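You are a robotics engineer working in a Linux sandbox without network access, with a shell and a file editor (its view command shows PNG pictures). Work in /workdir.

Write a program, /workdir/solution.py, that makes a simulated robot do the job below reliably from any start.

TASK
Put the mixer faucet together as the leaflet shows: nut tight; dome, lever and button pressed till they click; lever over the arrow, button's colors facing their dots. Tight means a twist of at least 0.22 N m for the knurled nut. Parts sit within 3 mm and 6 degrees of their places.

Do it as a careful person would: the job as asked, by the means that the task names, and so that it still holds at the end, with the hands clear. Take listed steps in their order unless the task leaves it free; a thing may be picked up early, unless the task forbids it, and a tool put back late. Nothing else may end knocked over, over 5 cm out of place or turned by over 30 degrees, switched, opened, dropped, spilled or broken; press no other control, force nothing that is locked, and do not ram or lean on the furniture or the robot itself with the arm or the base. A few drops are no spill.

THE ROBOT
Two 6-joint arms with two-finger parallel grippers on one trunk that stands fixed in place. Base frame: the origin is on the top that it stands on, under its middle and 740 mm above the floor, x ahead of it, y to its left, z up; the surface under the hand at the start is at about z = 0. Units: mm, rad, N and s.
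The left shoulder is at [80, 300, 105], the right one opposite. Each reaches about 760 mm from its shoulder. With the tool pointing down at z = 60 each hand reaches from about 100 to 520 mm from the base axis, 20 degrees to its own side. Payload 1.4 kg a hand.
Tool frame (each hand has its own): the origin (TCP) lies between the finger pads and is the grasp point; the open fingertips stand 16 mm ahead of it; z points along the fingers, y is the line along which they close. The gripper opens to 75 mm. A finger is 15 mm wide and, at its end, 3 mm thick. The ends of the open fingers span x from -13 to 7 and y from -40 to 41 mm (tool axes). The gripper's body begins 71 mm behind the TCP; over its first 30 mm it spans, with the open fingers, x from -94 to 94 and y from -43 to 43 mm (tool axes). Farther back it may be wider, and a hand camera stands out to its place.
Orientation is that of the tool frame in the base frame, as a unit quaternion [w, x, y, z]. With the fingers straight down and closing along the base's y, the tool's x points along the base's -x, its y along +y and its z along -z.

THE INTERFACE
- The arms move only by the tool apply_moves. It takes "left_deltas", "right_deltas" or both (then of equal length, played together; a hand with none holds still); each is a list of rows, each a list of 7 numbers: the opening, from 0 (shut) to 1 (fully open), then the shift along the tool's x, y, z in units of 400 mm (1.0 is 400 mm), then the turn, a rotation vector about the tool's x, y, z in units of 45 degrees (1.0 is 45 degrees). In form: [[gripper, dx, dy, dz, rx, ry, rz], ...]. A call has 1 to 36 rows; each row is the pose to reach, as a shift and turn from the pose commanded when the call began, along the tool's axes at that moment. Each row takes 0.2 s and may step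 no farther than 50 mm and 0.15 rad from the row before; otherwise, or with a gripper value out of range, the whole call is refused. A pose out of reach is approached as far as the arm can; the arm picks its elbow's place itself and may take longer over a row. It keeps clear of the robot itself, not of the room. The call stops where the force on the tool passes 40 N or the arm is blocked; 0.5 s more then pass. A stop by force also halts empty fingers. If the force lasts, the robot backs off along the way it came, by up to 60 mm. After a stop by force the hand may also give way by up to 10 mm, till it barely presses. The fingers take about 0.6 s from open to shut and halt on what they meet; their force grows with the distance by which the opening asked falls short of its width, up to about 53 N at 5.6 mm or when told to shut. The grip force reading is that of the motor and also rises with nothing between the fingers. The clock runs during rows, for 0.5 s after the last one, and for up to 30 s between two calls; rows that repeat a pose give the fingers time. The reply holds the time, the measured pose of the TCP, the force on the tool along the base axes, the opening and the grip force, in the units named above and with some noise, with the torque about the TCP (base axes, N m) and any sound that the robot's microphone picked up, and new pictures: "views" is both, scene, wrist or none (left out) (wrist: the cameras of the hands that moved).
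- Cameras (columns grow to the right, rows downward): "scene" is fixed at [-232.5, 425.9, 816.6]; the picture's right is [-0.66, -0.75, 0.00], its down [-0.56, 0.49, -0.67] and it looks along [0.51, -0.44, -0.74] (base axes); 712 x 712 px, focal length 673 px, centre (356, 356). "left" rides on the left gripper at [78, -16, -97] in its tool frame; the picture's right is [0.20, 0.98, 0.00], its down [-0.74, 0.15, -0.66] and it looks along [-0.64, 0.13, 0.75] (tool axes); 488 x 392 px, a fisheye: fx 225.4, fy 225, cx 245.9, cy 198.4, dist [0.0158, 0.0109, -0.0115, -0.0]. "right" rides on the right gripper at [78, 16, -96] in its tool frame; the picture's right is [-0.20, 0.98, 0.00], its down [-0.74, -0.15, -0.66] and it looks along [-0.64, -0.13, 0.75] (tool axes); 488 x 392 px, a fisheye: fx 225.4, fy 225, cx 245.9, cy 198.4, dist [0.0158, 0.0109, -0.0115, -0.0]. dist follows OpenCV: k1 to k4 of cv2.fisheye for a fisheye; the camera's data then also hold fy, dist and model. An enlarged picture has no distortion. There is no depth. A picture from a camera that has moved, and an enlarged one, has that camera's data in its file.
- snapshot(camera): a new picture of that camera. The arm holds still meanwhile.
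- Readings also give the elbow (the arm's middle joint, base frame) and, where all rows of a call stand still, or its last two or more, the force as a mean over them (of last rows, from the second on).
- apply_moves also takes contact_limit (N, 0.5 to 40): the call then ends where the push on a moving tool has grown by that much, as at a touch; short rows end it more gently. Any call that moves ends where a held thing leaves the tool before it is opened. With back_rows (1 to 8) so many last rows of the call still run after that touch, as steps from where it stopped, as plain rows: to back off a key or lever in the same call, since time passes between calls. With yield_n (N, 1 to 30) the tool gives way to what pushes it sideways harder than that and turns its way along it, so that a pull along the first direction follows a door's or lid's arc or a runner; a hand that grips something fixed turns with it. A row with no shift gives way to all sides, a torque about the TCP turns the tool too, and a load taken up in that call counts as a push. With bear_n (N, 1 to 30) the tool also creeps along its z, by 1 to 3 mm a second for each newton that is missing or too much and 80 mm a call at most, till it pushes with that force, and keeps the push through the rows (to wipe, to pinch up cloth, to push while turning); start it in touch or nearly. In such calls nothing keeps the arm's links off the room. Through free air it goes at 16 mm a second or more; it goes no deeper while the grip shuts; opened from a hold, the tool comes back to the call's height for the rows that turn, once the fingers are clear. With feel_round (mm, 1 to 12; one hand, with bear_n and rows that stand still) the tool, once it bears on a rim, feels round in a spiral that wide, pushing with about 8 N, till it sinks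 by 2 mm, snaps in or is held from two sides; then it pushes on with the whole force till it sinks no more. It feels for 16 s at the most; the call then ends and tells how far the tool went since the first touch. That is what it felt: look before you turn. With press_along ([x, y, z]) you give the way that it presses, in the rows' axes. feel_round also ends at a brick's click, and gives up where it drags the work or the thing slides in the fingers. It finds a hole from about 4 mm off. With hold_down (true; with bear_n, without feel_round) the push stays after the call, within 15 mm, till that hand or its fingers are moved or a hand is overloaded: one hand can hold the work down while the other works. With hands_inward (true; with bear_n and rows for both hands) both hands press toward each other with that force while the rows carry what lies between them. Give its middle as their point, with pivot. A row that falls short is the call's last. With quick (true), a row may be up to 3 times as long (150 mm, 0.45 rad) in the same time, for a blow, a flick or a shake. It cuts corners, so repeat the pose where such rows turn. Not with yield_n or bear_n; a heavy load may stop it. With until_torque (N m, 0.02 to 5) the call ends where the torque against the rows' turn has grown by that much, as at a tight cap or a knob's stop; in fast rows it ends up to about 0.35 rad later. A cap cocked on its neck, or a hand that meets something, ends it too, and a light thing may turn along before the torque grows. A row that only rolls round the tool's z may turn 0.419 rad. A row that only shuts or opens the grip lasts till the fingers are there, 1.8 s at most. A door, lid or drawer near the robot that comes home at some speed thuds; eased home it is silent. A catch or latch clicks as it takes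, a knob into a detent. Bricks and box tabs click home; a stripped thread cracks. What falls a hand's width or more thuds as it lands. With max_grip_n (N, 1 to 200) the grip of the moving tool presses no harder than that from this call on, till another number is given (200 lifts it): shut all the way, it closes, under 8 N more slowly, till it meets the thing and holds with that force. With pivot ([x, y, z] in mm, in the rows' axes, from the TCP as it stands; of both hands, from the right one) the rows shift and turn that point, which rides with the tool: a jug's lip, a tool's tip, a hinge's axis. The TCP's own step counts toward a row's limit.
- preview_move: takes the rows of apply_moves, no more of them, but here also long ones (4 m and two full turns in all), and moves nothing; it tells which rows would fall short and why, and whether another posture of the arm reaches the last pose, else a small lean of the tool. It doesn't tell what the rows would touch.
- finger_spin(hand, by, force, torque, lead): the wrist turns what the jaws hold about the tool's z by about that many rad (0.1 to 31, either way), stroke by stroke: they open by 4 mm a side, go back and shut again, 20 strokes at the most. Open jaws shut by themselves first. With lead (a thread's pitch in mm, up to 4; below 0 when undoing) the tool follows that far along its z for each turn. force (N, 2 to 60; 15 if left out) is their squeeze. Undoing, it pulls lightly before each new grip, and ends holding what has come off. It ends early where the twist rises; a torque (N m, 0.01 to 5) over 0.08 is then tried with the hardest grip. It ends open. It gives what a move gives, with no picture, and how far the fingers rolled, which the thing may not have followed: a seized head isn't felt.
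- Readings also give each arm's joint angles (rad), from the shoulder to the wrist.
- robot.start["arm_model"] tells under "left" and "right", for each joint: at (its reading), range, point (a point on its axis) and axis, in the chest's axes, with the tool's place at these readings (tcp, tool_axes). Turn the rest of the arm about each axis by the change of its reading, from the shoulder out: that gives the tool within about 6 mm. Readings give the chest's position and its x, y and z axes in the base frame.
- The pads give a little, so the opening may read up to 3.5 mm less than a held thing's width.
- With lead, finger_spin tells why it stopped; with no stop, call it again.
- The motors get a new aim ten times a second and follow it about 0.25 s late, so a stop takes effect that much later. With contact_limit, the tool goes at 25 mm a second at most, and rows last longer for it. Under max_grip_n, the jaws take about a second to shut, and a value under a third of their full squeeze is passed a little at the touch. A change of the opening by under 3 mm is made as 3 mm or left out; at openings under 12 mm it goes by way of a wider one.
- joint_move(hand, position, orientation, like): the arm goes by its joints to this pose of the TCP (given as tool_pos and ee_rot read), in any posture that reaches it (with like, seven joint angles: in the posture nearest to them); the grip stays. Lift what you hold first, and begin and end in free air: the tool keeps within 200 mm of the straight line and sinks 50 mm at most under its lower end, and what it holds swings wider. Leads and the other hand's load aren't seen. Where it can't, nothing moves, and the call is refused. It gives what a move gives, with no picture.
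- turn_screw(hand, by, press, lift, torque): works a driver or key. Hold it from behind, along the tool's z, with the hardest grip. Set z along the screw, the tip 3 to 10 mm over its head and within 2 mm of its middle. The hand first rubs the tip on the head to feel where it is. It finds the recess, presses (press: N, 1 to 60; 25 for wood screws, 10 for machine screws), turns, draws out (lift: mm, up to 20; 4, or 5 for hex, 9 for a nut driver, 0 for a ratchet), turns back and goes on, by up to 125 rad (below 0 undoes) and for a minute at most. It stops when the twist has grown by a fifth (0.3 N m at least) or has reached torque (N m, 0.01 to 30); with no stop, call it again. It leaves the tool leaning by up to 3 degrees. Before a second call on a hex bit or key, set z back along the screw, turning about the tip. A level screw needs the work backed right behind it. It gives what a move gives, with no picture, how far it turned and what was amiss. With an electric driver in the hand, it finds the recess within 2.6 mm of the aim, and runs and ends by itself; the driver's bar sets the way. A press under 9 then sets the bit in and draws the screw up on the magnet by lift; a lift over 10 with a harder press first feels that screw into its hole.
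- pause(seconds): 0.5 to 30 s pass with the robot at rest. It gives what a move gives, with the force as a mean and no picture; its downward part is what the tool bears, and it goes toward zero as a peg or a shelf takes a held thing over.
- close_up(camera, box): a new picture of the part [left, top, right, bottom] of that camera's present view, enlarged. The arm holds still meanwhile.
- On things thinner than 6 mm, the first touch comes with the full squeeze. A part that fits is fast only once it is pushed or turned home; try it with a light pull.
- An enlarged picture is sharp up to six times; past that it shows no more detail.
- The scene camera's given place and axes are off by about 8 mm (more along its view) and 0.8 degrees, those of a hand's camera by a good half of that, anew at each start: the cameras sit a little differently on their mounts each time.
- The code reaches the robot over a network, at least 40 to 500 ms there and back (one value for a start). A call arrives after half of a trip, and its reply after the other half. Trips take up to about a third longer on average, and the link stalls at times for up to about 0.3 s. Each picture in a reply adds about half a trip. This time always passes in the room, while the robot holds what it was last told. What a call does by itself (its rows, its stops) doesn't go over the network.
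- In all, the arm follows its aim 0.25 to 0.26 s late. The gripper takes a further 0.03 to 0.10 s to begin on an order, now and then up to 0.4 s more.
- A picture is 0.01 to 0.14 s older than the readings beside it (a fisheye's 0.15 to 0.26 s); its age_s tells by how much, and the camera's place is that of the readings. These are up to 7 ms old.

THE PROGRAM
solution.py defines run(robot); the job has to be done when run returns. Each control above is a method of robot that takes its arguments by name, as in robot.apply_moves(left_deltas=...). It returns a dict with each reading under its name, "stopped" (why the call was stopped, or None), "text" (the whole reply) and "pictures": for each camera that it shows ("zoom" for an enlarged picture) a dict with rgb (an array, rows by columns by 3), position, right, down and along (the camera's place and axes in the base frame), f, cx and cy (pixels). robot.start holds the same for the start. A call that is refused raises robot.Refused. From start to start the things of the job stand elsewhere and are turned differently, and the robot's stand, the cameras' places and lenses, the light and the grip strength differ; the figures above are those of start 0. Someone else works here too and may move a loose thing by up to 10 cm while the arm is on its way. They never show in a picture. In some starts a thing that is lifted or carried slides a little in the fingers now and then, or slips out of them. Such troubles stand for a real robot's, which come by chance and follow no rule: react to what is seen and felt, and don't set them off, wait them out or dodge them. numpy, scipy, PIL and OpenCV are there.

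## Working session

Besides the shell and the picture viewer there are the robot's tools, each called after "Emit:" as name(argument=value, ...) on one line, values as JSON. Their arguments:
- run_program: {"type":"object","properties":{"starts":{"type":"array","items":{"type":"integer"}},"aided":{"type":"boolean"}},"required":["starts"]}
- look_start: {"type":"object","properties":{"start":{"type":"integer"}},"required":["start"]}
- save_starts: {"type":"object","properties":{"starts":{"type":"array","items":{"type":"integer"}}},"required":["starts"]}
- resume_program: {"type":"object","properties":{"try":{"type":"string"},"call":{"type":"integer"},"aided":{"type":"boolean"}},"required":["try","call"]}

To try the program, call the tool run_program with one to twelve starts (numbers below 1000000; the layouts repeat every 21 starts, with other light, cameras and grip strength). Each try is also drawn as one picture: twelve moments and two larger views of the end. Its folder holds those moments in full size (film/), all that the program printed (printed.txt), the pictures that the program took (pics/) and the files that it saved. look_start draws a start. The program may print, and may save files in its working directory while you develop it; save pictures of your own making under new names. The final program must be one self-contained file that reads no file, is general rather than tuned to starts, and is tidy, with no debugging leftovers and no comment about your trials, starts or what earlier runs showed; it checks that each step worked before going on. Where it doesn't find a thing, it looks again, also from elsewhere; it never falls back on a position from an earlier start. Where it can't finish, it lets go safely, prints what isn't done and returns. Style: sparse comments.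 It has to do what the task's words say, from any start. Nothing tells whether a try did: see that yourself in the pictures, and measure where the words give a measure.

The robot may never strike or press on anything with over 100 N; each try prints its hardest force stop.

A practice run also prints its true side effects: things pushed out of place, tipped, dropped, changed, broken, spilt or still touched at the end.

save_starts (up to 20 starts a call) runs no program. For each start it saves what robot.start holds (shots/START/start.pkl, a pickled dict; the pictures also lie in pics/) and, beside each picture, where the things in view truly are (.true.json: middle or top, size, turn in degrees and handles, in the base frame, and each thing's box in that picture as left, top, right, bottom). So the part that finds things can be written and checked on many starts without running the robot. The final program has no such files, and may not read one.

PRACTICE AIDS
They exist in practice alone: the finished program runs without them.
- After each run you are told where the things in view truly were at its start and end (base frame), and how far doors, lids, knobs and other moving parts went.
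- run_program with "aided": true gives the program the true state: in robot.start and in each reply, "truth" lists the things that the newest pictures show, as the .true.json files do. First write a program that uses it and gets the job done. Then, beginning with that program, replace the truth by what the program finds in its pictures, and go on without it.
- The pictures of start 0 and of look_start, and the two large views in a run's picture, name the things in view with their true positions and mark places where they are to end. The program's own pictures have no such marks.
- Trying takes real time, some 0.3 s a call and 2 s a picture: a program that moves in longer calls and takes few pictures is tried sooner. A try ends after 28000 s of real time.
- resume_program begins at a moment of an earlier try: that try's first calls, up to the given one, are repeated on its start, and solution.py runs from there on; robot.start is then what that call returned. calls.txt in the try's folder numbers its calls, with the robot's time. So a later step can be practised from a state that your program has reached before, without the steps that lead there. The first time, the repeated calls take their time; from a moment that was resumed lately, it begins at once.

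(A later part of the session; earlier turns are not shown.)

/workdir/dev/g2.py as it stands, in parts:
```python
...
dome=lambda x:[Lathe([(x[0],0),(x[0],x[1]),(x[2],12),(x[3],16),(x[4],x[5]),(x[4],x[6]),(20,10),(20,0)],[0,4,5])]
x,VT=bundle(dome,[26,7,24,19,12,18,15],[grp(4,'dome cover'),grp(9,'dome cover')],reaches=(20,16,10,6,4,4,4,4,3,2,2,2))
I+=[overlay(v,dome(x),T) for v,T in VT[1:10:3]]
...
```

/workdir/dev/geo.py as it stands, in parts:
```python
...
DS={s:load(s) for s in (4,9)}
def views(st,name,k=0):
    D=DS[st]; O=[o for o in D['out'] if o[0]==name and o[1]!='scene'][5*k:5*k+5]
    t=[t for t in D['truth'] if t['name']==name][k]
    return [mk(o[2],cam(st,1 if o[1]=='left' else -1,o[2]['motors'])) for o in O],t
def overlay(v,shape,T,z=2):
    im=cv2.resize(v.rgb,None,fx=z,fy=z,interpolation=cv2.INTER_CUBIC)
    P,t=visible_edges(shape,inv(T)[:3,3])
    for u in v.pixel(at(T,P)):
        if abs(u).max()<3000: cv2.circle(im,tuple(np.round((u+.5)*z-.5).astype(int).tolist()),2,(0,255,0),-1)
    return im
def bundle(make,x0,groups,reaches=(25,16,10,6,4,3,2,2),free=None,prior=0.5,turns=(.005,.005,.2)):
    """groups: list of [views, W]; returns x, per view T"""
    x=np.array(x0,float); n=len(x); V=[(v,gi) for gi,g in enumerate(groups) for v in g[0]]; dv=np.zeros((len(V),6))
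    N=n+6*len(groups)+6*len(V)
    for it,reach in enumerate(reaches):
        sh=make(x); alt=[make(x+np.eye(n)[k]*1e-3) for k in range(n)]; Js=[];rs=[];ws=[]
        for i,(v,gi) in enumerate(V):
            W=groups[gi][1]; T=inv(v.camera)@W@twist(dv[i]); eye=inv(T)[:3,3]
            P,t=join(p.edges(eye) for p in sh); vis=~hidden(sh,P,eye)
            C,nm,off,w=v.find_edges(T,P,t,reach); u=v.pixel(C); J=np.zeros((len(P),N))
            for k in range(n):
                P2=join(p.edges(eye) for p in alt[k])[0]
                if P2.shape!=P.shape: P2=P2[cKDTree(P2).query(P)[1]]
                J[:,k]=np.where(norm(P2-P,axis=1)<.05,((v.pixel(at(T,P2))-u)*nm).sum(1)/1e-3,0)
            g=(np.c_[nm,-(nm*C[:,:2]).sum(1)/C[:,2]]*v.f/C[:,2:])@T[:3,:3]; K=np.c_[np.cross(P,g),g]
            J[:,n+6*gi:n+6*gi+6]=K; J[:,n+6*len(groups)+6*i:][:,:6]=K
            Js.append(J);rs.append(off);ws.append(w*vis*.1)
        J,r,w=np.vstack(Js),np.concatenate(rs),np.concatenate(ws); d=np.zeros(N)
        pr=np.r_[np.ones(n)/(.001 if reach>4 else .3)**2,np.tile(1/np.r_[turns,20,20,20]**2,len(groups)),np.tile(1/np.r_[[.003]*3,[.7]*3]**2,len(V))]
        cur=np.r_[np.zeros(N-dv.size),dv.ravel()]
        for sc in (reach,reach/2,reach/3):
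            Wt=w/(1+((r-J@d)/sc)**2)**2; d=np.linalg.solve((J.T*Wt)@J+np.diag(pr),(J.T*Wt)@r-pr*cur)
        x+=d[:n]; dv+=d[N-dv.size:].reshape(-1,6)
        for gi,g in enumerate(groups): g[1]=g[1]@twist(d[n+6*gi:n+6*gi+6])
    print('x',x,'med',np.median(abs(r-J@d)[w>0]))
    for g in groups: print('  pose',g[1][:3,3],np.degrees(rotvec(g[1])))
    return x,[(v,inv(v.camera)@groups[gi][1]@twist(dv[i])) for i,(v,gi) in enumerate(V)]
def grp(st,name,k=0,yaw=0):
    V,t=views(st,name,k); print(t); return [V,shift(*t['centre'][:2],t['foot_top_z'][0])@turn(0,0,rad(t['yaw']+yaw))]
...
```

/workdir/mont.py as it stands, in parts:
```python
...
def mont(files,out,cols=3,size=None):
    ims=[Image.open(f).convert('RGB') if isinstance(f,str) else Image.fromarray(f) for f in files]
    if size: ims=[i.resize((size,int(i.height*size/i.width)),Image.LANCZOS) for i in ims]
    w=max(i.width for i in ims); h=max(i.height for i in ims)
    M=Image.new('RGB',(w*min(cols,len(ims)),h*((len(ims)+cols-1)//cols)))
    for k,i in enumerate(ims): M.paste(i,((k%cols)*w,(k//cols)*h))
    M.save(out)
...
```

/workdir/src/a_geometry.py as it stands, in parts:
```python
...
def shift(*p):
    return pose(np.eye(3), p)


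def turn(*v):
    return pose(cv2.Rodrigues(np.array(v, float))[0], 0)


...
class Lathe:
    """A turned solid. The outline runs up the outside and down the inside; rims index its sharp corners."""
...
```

View /workdir/pics/m.png

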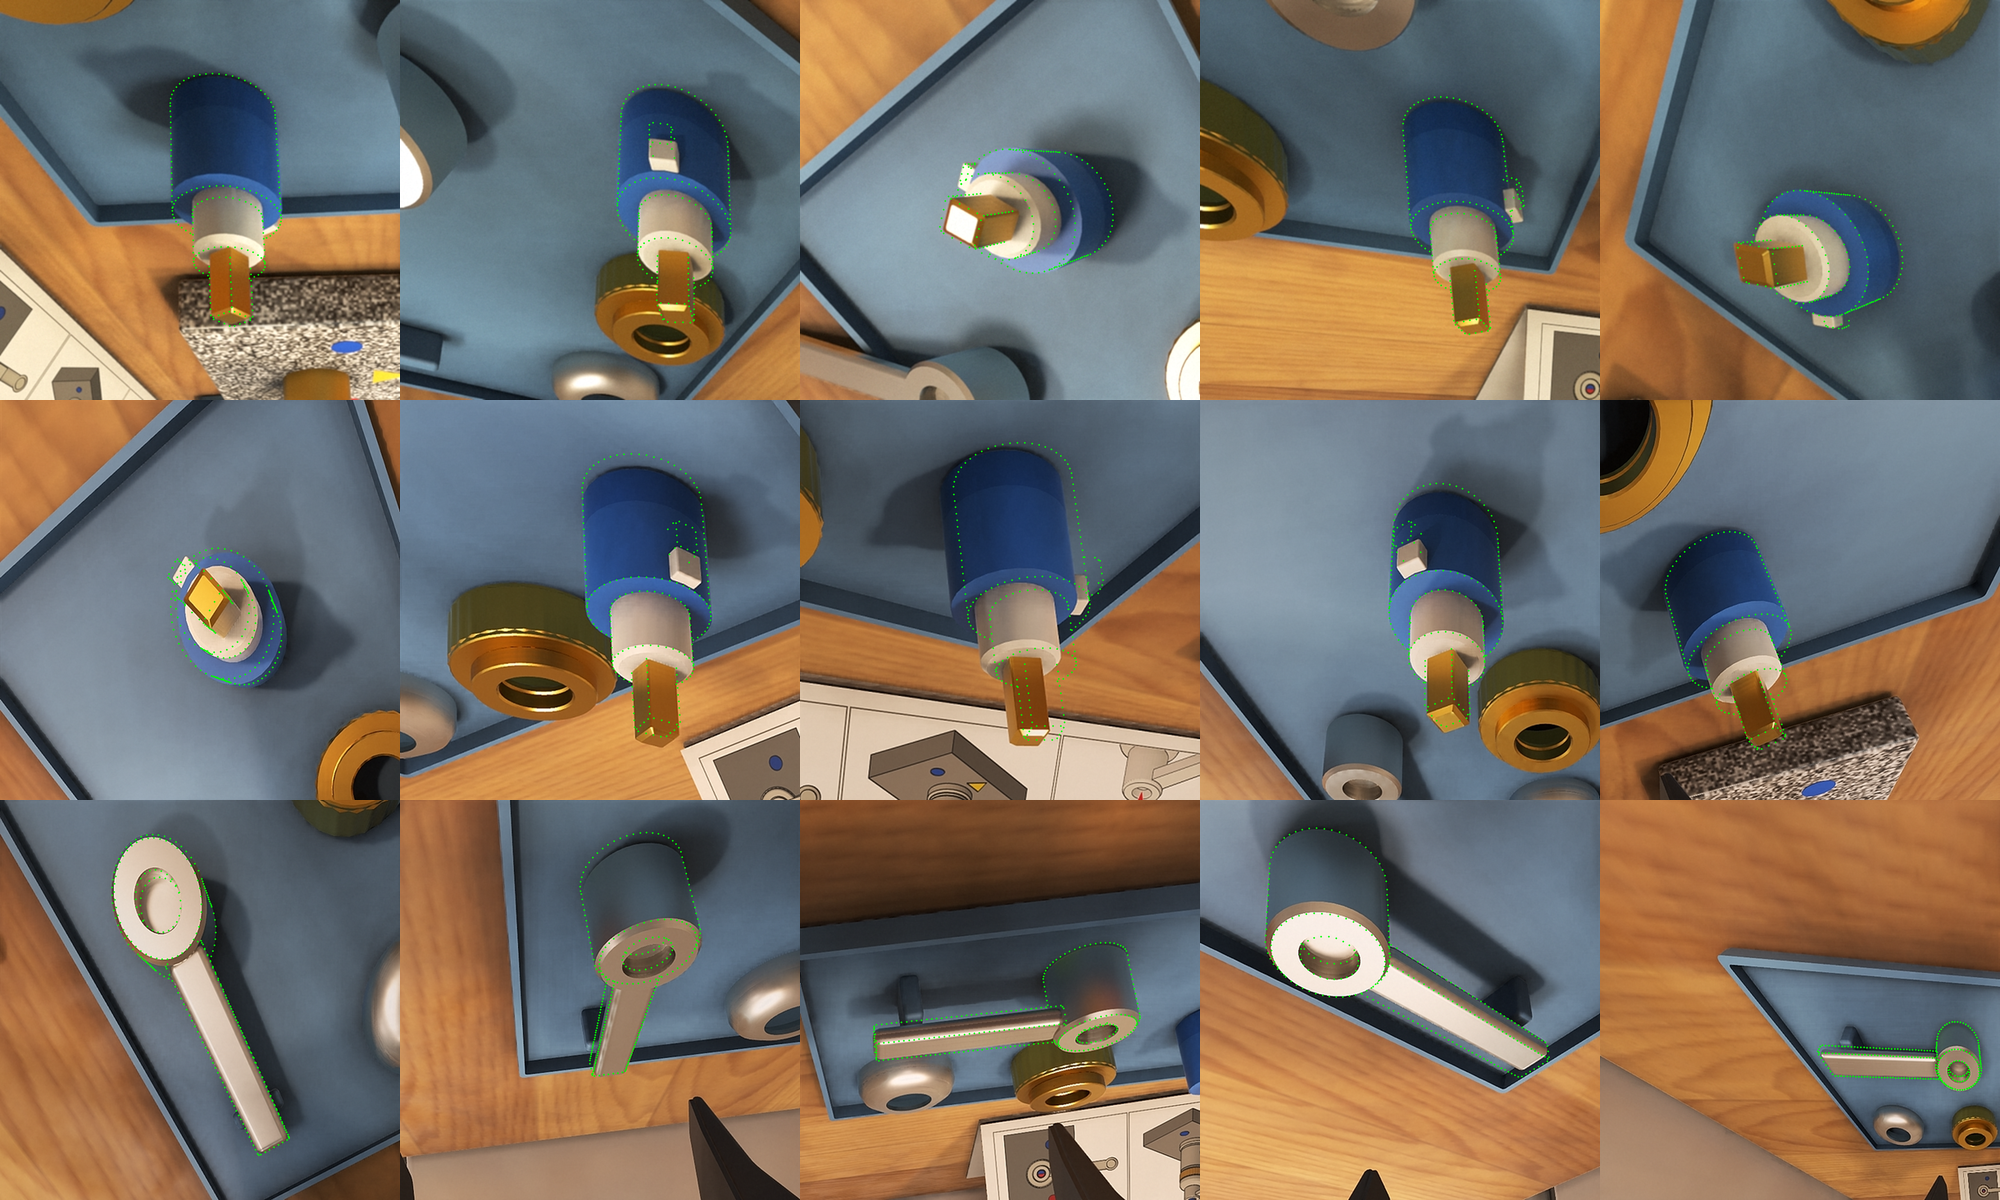

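```bash
cd /workdir/dev; sed -i 's/(.001 if reach>4 else .3)/(.001 if reach>6 else .5)/' geo.py; cat > g3.py <<'E'
from geo import *
car=lambda x:[Lathe([(x[0],0),(x[0],x[1]),(x[2],x[1]),(x[2],x[10]),(x[11],x[3]),(0,x[3]),(0,0)],[0,1,2,3]),Box([-x[4],-x[4],55],[x[4],x[4],x[5]]),Box([-x[6],-x[7],x[8]],[-17,x[7],x[9]])]
G=[grp(4,'valve cartridge',yaw=90),grp(9,'valve cartridge',yaw=90)]
for g in G: g[1]=g[1]@shift(2,0,0)
x=[17,40,11,55,4.5,75.5,21.5,3,30,38,54,10]
x,VT=bundle(car,x,G,reaches=(25,20,16,10,8,6,6,6,4,4,3,3,2,2))
I=[overlay(v,car(x),T) for v,T in VT]
lev=lambda x:[Lathe([(x[0],0),(x[0],x[1]),(x[2],x[3]),(x[4],x[3]),(x[4],x[5]),(0,x[5]),(0,0)],[0,1,2,3,4]),Box([-x[6],-x[7],x[8]],[-15,x[7],x[9]])]
G=[grp(9,'faucet lever',yaw=90)]; G[0][1]=G[0][1]@shift(37.5,0,0)
x=[17,28.5,15.5,30,8,23,92,7,21,28]
x,VT=bundle(lev,x,G,reaches=(16,10,8,6,6,6,4,4,3,3,2,2))
I2=[overlay(v,lev(x),T) for v,T in VT]
mont([I[1],I[6],I[7],I2[0],I2[1],I2[3]],'../pics/m.png',3,650)
E
python3 g3.py; python3 -c "
from geo import *
mont([o[2]['rgb'] for s in (9,) for o in DS[s]['out'] if o[0]=='swivel spout'],'../pics/m2.png',3,650)"
```

```text
{'name': 'valve cartridge', 'centre': [333.0, -116.0, 42.0], 'size': [35.0, 39.0, 76.0], 'yaw': -146.0, 'tilt': 0, 'foot_top_z': [4.0, 80.0]}
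{'name': 'valve cartridge', 'centre': [337.0, -322.0, 42.0], 'size': [35.0, 39.0, 76.0], 'yaw': -162.0, 'tilt': 0, 'foot_top_z': [4.0, 80.0]}
x [17.44 36.29 11.02 54.45  4.4  75.07 21.    3.76 27.56 35.32 52.79  9.46] med 0.3129757075163997
  pose [ 334.09 -116.23    3.65] [  0.16  -0.14 -55.16]
  pose [ 339.03 -324.77    4.64] [  0.14   0.04 -71.69]
{'name': 'faucet lever', 'centre': [278.0, -451.0, 19.0], 'size': [34.0, 109.0, 30.0], 'yaw': 0.0, 'tilt': 0, 'foot_top_z': [4.0, 34.0]}
x [16.98 28.43 15.52 30.52  8.46 23.21 91.63  7.43 20.59 26.06] med 0.2444851541907615
  pose [ 279.   -414.15    4.98] [ 0.1  -0.25 90.1 ]
```

View /workdir/pics/m.png

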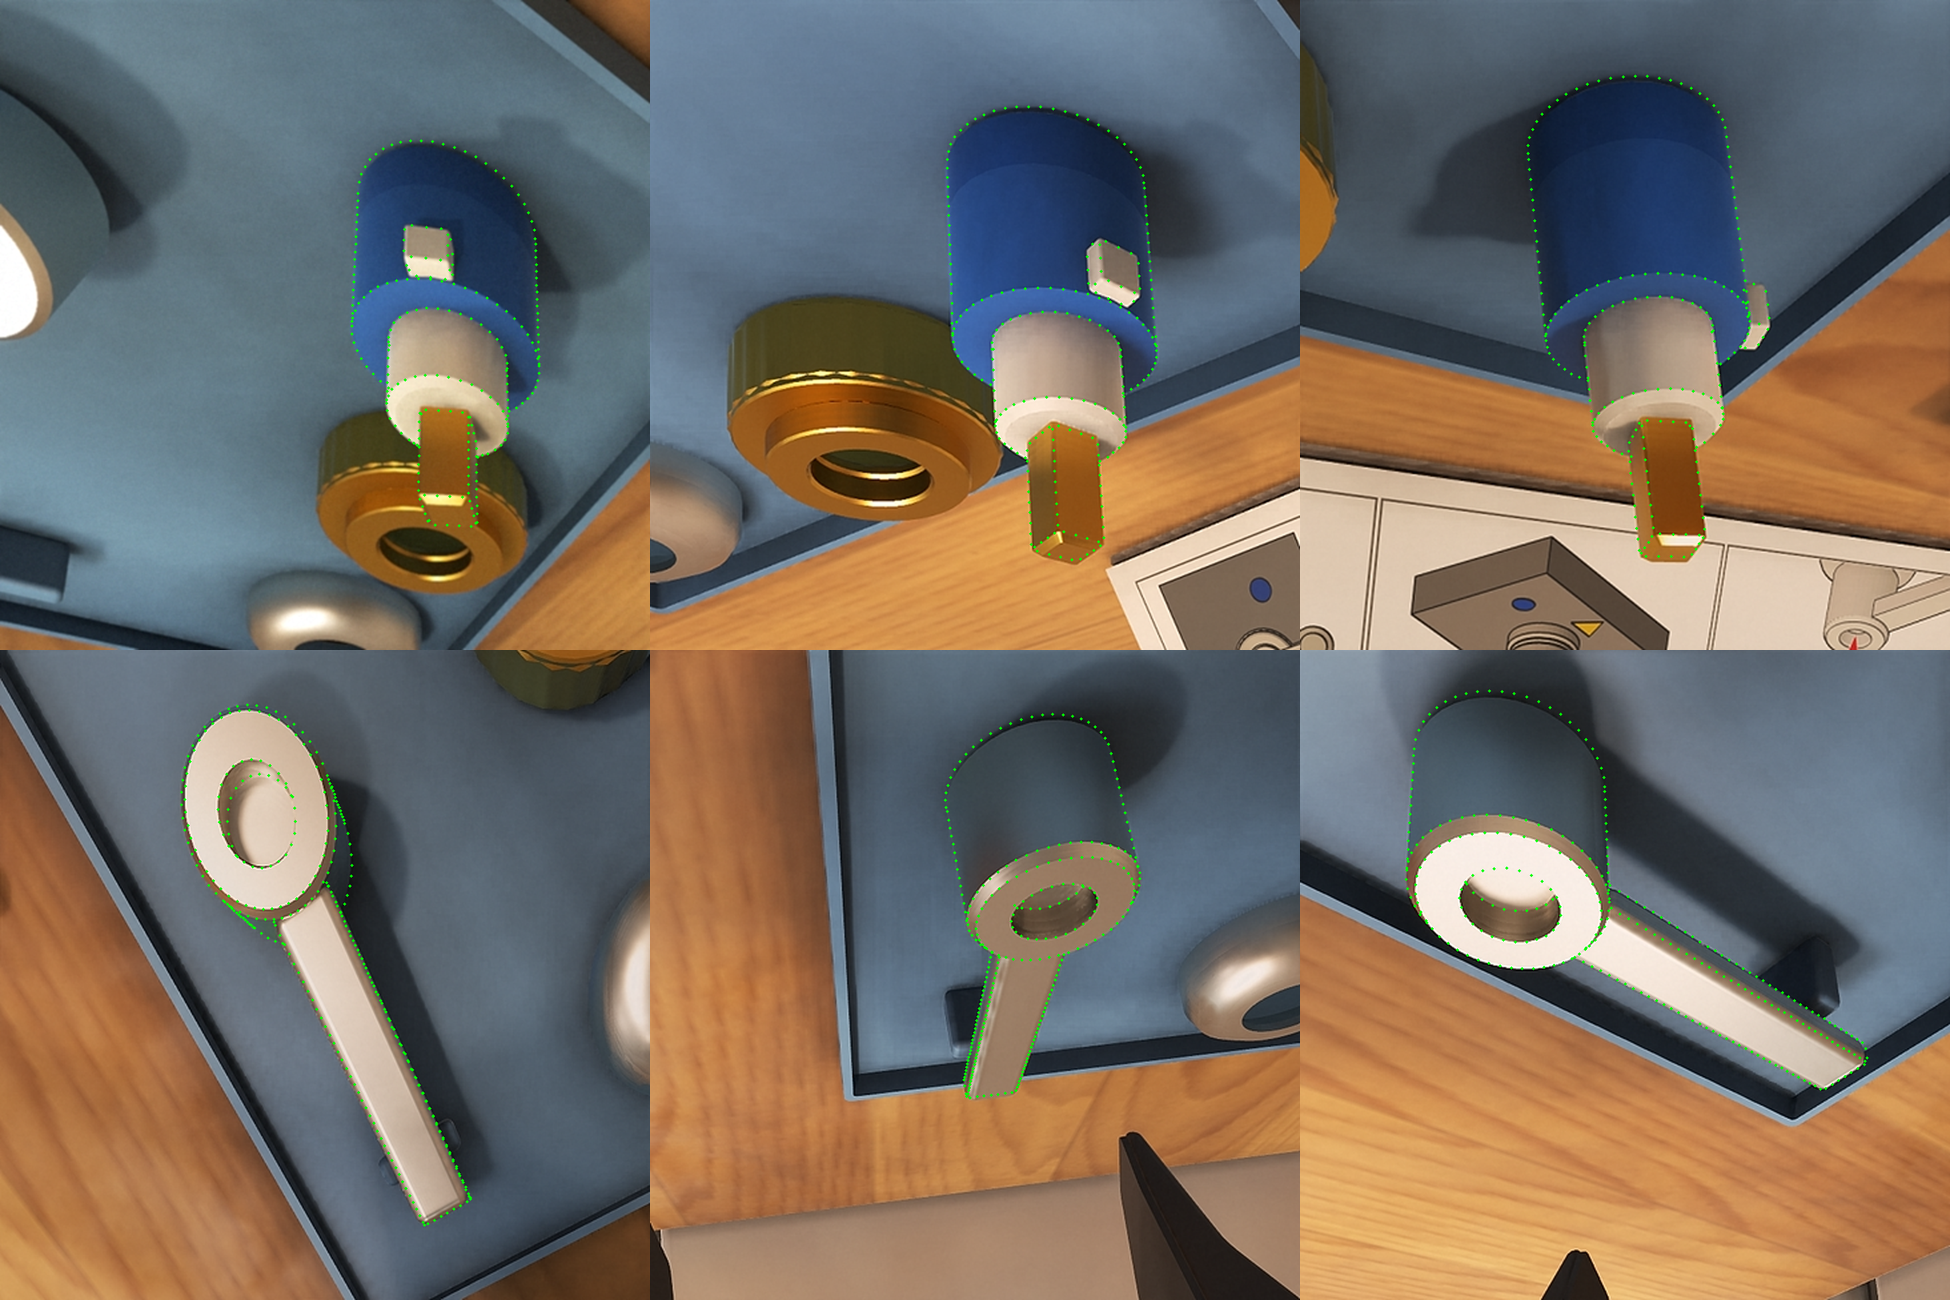

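View /workdir/pics/m2.png

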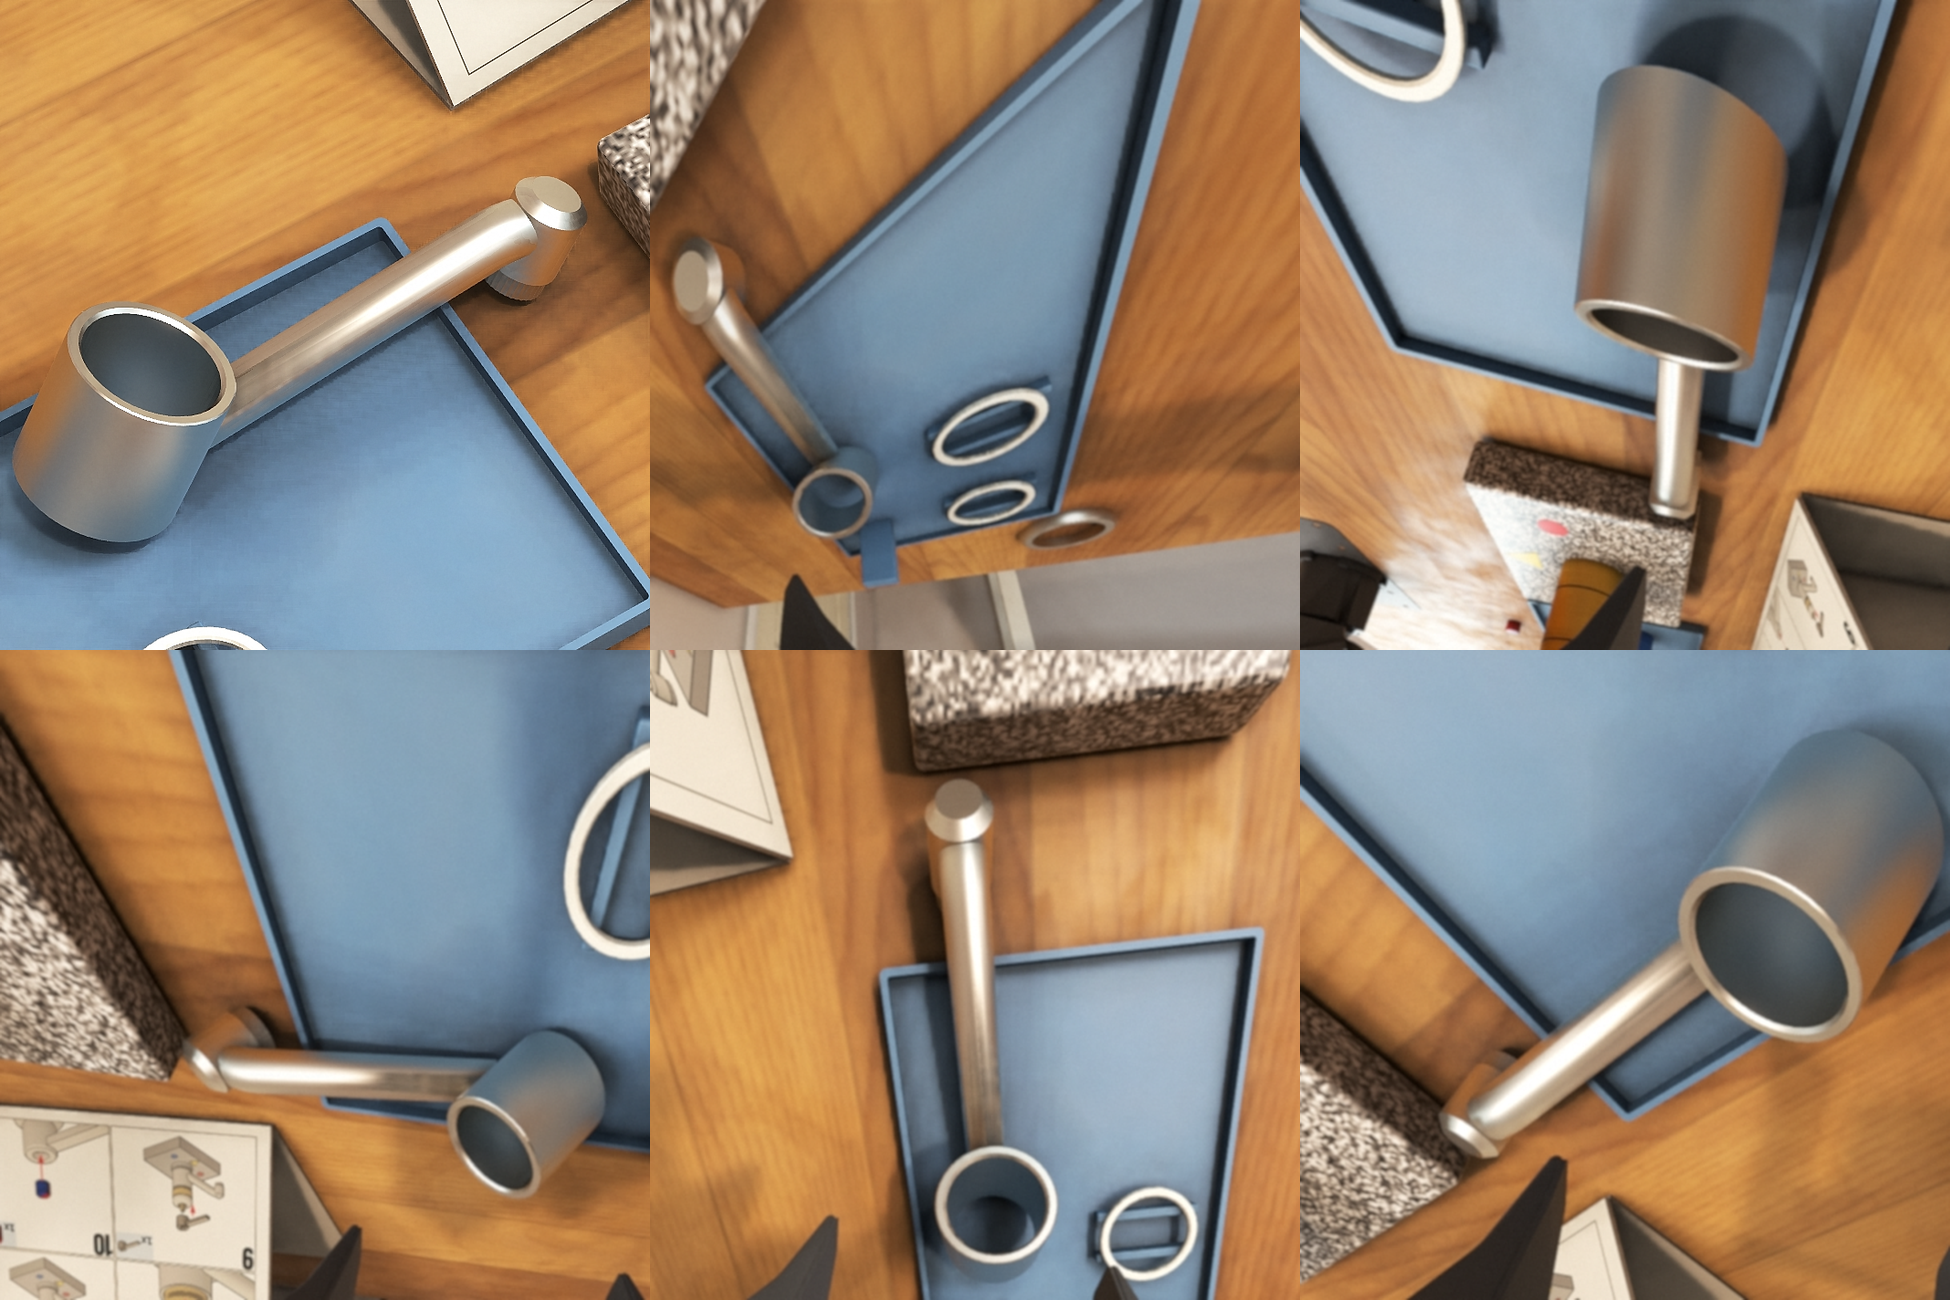

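```bash
cd /workdir/dev; cat > g4.py <<'E'
from geo import *
def rod(r,a,b):
    d=np.subtract(b,a); return Lathe([(r,0),(r,norm(d)),(0,norm(d)),(0,0)],[],shift(a[0],0,a[1])@turn(0,np.arctan2(*d),0))
sp=lambda x:[Lathe([(x[0],0),(x[0],x[1]),(x[2],x[1]),(x[2],0)],[0,1,2]),rod(x[3],(-28,x[4]),(-105,x[5])),rod(x[3],(-105,x[5]),(-124,x[6])),
   Lathe([(x[8],x[9]),(x[8],x[10]),(x[11],x[12]),(0,x[12]),(0,x[9])],[0,1,2],shift(-x[7],0,0))]
g=grp(4,'swivel spout',yaw=90); g[1]=g[1]@shift(59.5,0,0)
V,t=views(9,'swivel spout'); h=[V,shift(*t['centre'])@turn(0,0,rad(91))@turn(0,-rad(32),0)@shift(59.5,0,-53)]
x=[26,58,21.8,9,42,88,93,132,11.5,72,101,7,106]
x,VT=bundle(sp,x,[g,h],reaches=(25,20,16,10,8,8,6,6,6,6,6,4,4,3,3,2,2),turns=(.02,.02,.1))
I=[overlay(v,sp(x),T) for v,T in VT]
mont([I[i] for i in (1,4,6,7,8,9)],'../pics/m.png',3,650)
dome=lambda x:[Lathe([(x[0],0),(x[0],x[1]),(x[2],12),(x[3],15),(x[7],17),(x[4],x[5]),(x[4],x[6]),(20,10),(20,0)],[0,5])]
x,VT=bundle(dome,[27,9,25.6,23,19,12.7,18,15.5][:4]+[12.7,18,15.5,19],[grp(4,'dome cover'),grp(9,'dome cover')],reaches=(20,16,10,6,6,6,6,4,4,4,4,3,2,2,2))
E
python3 g4.py
```

```text
{'name': 'swivel spout', 'centre': [376.0, 360.0, 57.0], 'size': [51.0, 170.0, 106.0], 'yaw': 178.0, 'tilt': 0, 'foot_top_z': [4.0, 110.0]}
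x [ 26.51  50.05  21.81   9.33  37.84  83.91  95.35 131.53  12.46  71.91 103.2    8.47 107.57] med 0.5070887726268973
  pose [373.79 299.42   2.89] [ -0.82   0.17 -91.43]
  pose [362.31 162.94  18.68] [ 25.93 -25.85  88.39]
{'name': 'dome cover', 'centre': [368.0, -286.0, 13.0], 'size': [52.0, 52.0, 18.0], 'yaw': -87.0, 'tilt': 0, 'foot_top_z': [4.0, 22.0]}
{'name': 'dome cover', 'centre': [362.0, -486.0, 13.0], 'size': [52.0, 52.0, 18.0], 'yaw': -90.0, 'tilt': 0, 'foot_top_z': [4.0, 22.0]}
x [26.97  8.46 25.52 23.44 12.7  18.   15.51 20.05] med 0.27519362278312287
  pose [ 368.89 -285.41    3.91] [ -0.4   -0.17 -87.  ]
  pose [ 362.79 -487.52    4.39] [  0.13   0.04 -90.  ]
```

View /workdir/pics/m.png

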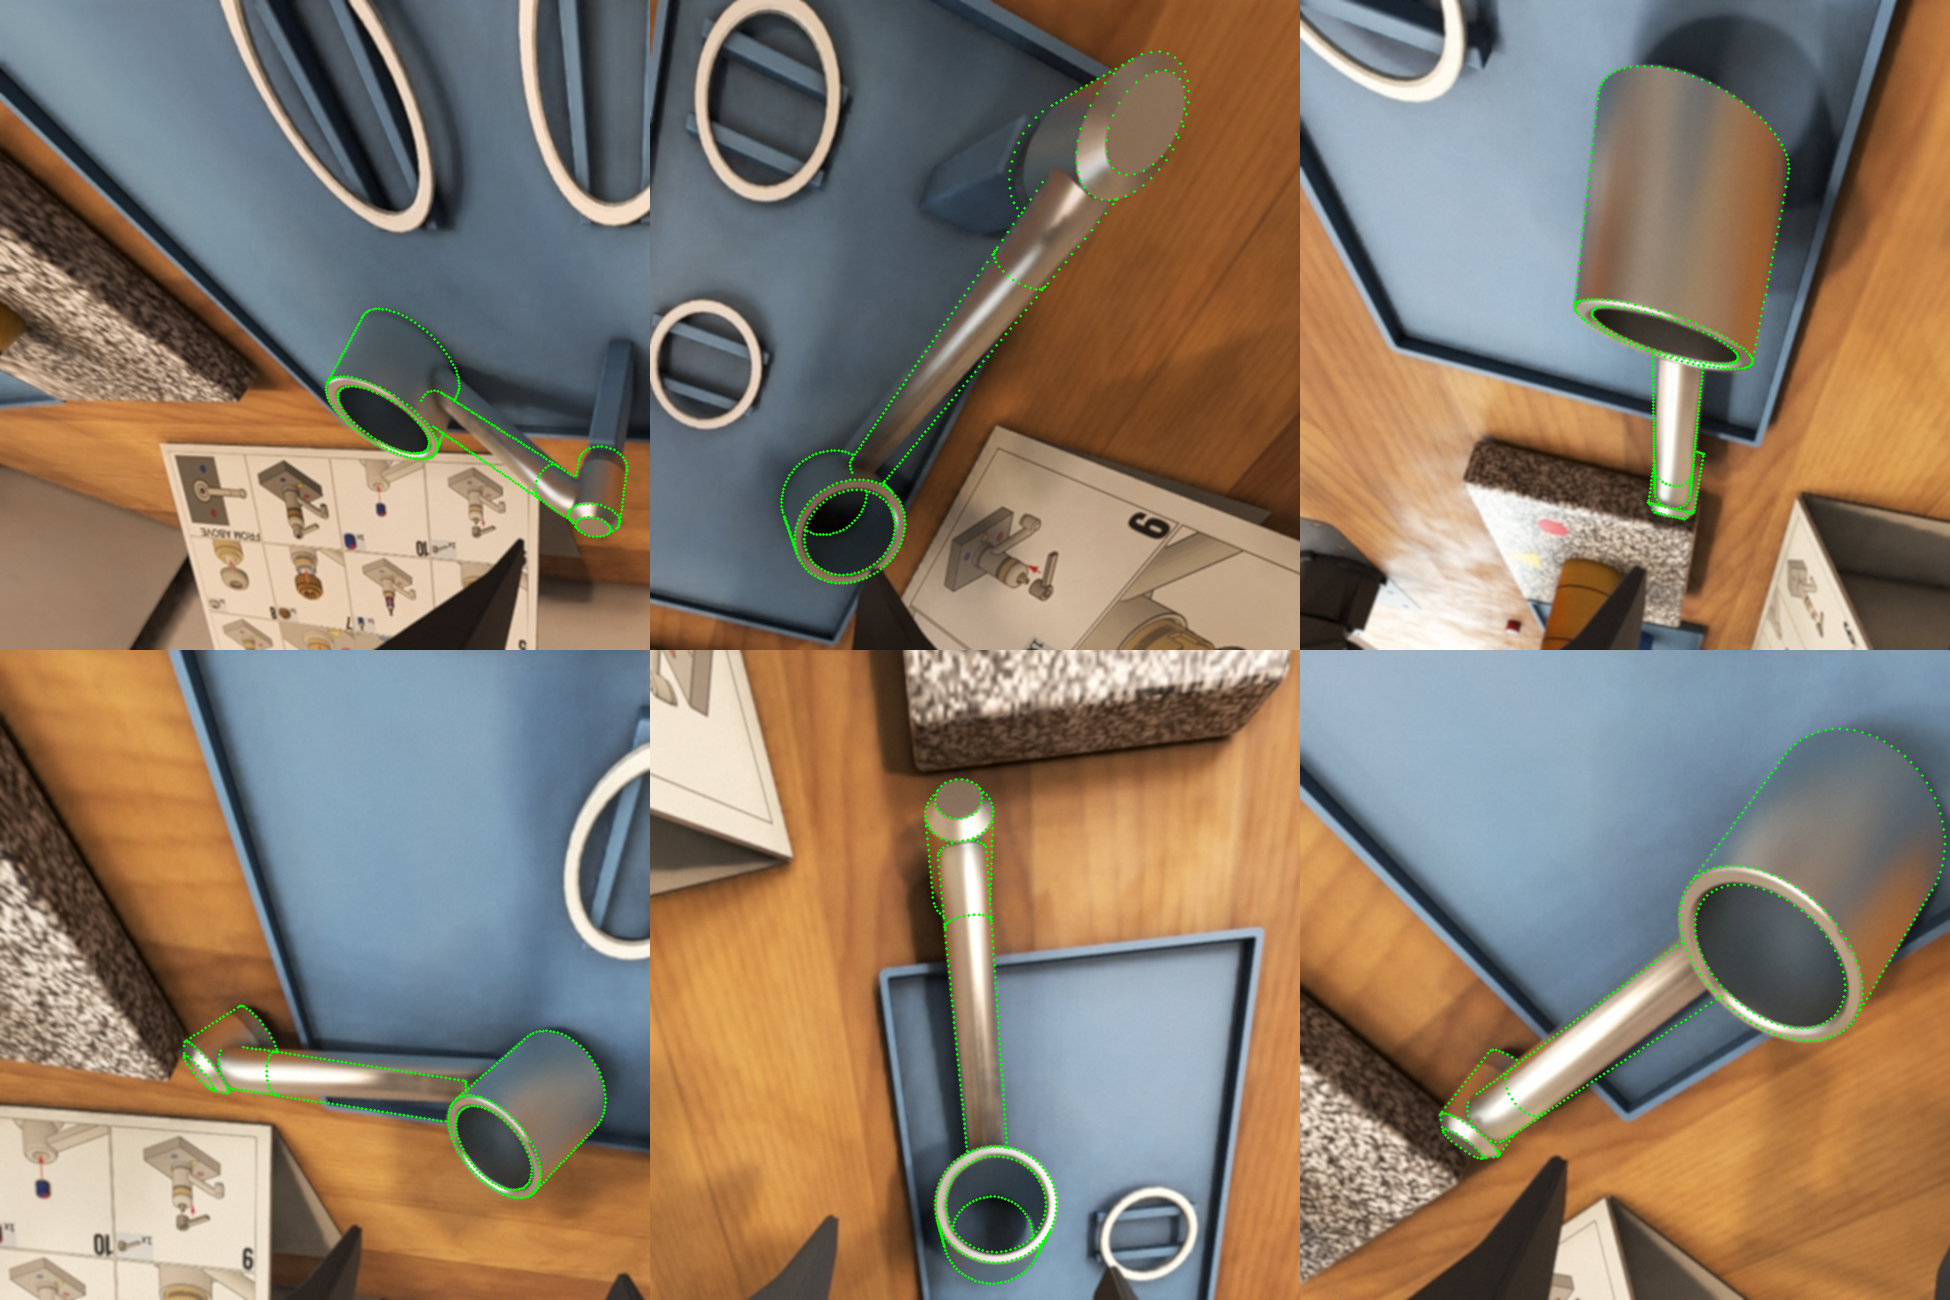

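```bash
cd /workdir/dev; sed -i 's/^x=\[26,58.*/x=[26.5,50,21.8,9,27,84,95,131.5,12.4,72,103,8.4,107.5]/; /^dome=/,$d' g4.py; python3 g4.py; cat ../runs/005_start4/printed.txt; python3 -c "
from geo import *
mont([o[2]['rgb'] for s in (9,4) for o in DS[s]['out'] if o[0]=='hand'],'../pics/m2.png',3,650)"
```

```text
{'name': 'swivel spout', 'centre': [376.0, 360.0, 57.0], 'size': [51.0, 170.0, 106.0], 'yaw': 178.0, 'tilt': 0, 'foot_top_z': [4.0, 110.0]}
x [ 26.52  49.91  21.83   9.45  20.62  82.74  95.93 131.67  12.46  71.72 102.84   8.45 107.22] med 0.3995261702783706
  pose [374.14 299.51   2.99] [ -0.45  -0.03 -91.6 ]
  pose [362.2  162.84  18.84] [ 25.96 -25.73  88.35]
at [ 0.43  0.64 -0.01  0.33 -0.08  0.29] [-2.3  2.1 -3.6] [1.1, 0.7, 1.9] 4.2
0.0 [ 0.48  0.64 -0.01  0.27 -0.08  0.29] [-2.4  2.3 -3.7] [0.9, 0.7, 2.0] 4.9
0.2 [0.6  0.36 0.51 0.04 0.33 0.58] [-2.8  1.5 -4.2] [-0.9, -0.4, 0.0] 5.8
0.4 [0.71 0.36 0.51 0.16 0.33 0.69] [-3.2  1.5 -4.3] [0.1, -0.9, -1.2] 6.5
0.6 [0.83 0.36 0.62 0.16 0.61 0.69] [-3.1  1.1 -4.6] [1.2, 0.2, 1.9] 7.3
0.8 [0.83 0.36 1.08 0.16 0.5  0.69] [-4.6  0.2 -7.4] [0.5, 0.6, 1.2] 8.1
1.0 [1.   0.53 1.02 0.45 0.84 0.87] [-5.6  0.  -8.5] [-0.2, 0.6, 0.0] 8.8
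1.2 [1.23 0.53 1.31 0.73 1.19 0.87] [ -7.2  -1.3 -10.1] [0.1, -0.1, 0.2] 9.6
1.1 [1.11 0.53 1.31 0.85 1.13 1.09] [ -7.4  -1.8 -10.2] [0.2, 1.1, 1.1] 10.4
0.9 [1.23 0.53 1.31 0.85 1.19 1.09] [ -7.6  -1.4 -10.1] [-0.6, -0.9, -1.7] 11.1
0.7 [1.   0.53 1.31 0.85 1.13 1.09] [-6.5 -2.1 -9.8] [-0.9, -0.9, -0.3] 11.9
0.5 [0.83 0.53 1.08 0.73 0.61 0.69] [-6.4 -1.6 -9.2] [-0.8, -1.2, -0.1] 12.7
0.3 [0.71 0.53 1.02 0.33 0.61 0.58] [-4.3 -0.8 -8.1] [0.0, 0.7, 0.2] 13.4
0.1 [0.71 0.53 1.02 0.33 0.61 0.58] [-4.2 -0.7 -8. ] [0.9, -0.7, 0.2] 14.2
-0.1 [0.2  0.36 0.79 0.16 0.1  0.35] [-2.4 -1.1 -6.3] [-1.3, -0.4, -1.8] 15.0
-0.3 [ 0.03  0.24  0.39  0.04  0.04 -0.11] [-0.5 -1.  -3.3] [-0.8, 0.0, -0.8] 15.7
-0.5 [ 0.03  0.13  0.22 -0.07  0.1  -0.11] [ 0.  -0.5 -1.5] [-0.6, 0.8, -0.6] 16.5
-0.7 [-0.38 -0.16 -0.18 -0.24 -0.48 -0.51] [2.1 0.  2.1] [1.1, 0.8, -0.2] 17.3
-0.9 [-0.49 -0.45 -0.3  -0.64 -0.36 -0.51] [3.2 0.2 4.5] [0.1, 1.3, -0.2] 18.0
-1.1 [-0.6  -0.85 -0.3  -0.93 -0.48 -0.91] [3.9 0.4 6.6] [-0.9, 0.9, -0.3] 18.8
-1.3 [-1.12 -1.08 -0.3  -1.16 -1.11 -1.03] [ 5.2 -0.4  8.7] [-0.4, 1.2, -0.1] 19.6
pause [-1.12 -1.19 -0.3  -1.16 -1.11 -1.03] [ 5.3 -0.5  8.9] [0.3, 0.3, 0.1] 23.1
dither8 [0.2  0.41 0.22 0.16 0.1  0.18] [-0.9  0.1 -2.9] [0.1, -1.0, 0.0] 26.4
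dither11 [-0.09 -0.16  0.39 -0.36 -0.19  0.06] [-0.2 -0.4 -1. ] [-0.5, -0.1, 0.2] 30.4
dither11 [ 0.08  0.01 -0.12  0.27  0.1   0.06] [-0.8  0.3  0.2] [-0.7, 0.1, -1.0] 34.3
dither8 [ 0.08  0.13 -0.01  0.04  0.21  0.06] [ 0.5 -0.3 -0.5] [0.7, 0.0, 1.3] 37.6
dither11 [ 0.08 -0.05  0.28 -0.07 -0.08 -0.05] [-1.1  0.1 -0.7] [-0.3, -0.5, -0.7] 41.6
dither11 [ 0.08  0.24 -0.12 -0.13  0.04 -0.05] [ 0.9  0.8 -0.4] [0.0, 0.8, 0.4] 45.5
dither8 [ 0.31  0.24 -0.01 -0.07  0.1   0.18] [-0.5  1.5 -1. ] [-0.3, 0.9, -0.2] 48.8
dither11 [ 0.2   0.01  0.22 -0.13  0.21 -0.05] [-0.4  0.2 -1.2] [-0.6, -0.3, -1.1] 52.8
dither11 [ 0.31 -0.05  0.22 -0.07  0.1   0.06] [-1.2  0.5 -0.6] [-0.8, 0.2, -0.5] 56.7
time_s: 56.7
left_tool_pos: [299.0, 398.5, 229.0]
left_ee_rot: [0.203, -0.238, 0.948, 0.05]
left_ft_force: [0.8, 0.5, 1.0]
left_wrist_torque: [0.0, 0.02, -0.01]
left_grip_width: 74.9
left_grip_force: 0.1
left_joint angles: [-0.38, -0.192, 0.0, 1.587, 1.326, 1.614, 0.101]
left_elbow: [31.9, 288.9, 364.1]
right_tool_pos: [298.8, -99.5, 189.4]
right_ee_rot: [0.21, -0.243, 0.946, 0.053]
right_ft_force: [-0.8, 0.2, -0.5]
right_wrist_torque: [0.03, -0.03, -0.01]
right_grip_width: 74.9
right_grip_force: 0.0
right_joint angles: [0.721, -0.052, 0.0, 1.634, 1.134, 1.663, 0.197]
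right_elbow: [64.9, -295.9, 368.8]
right joints allow a turn about the tool's z of: [1.92, -2.269]
chest position: [0.1, -0.1, 105.0]
chest axes: [[1.0, 0.0, 0.0], [0.0, 1.0, 0.0], [0.0, 0.0, 1.0]]
```

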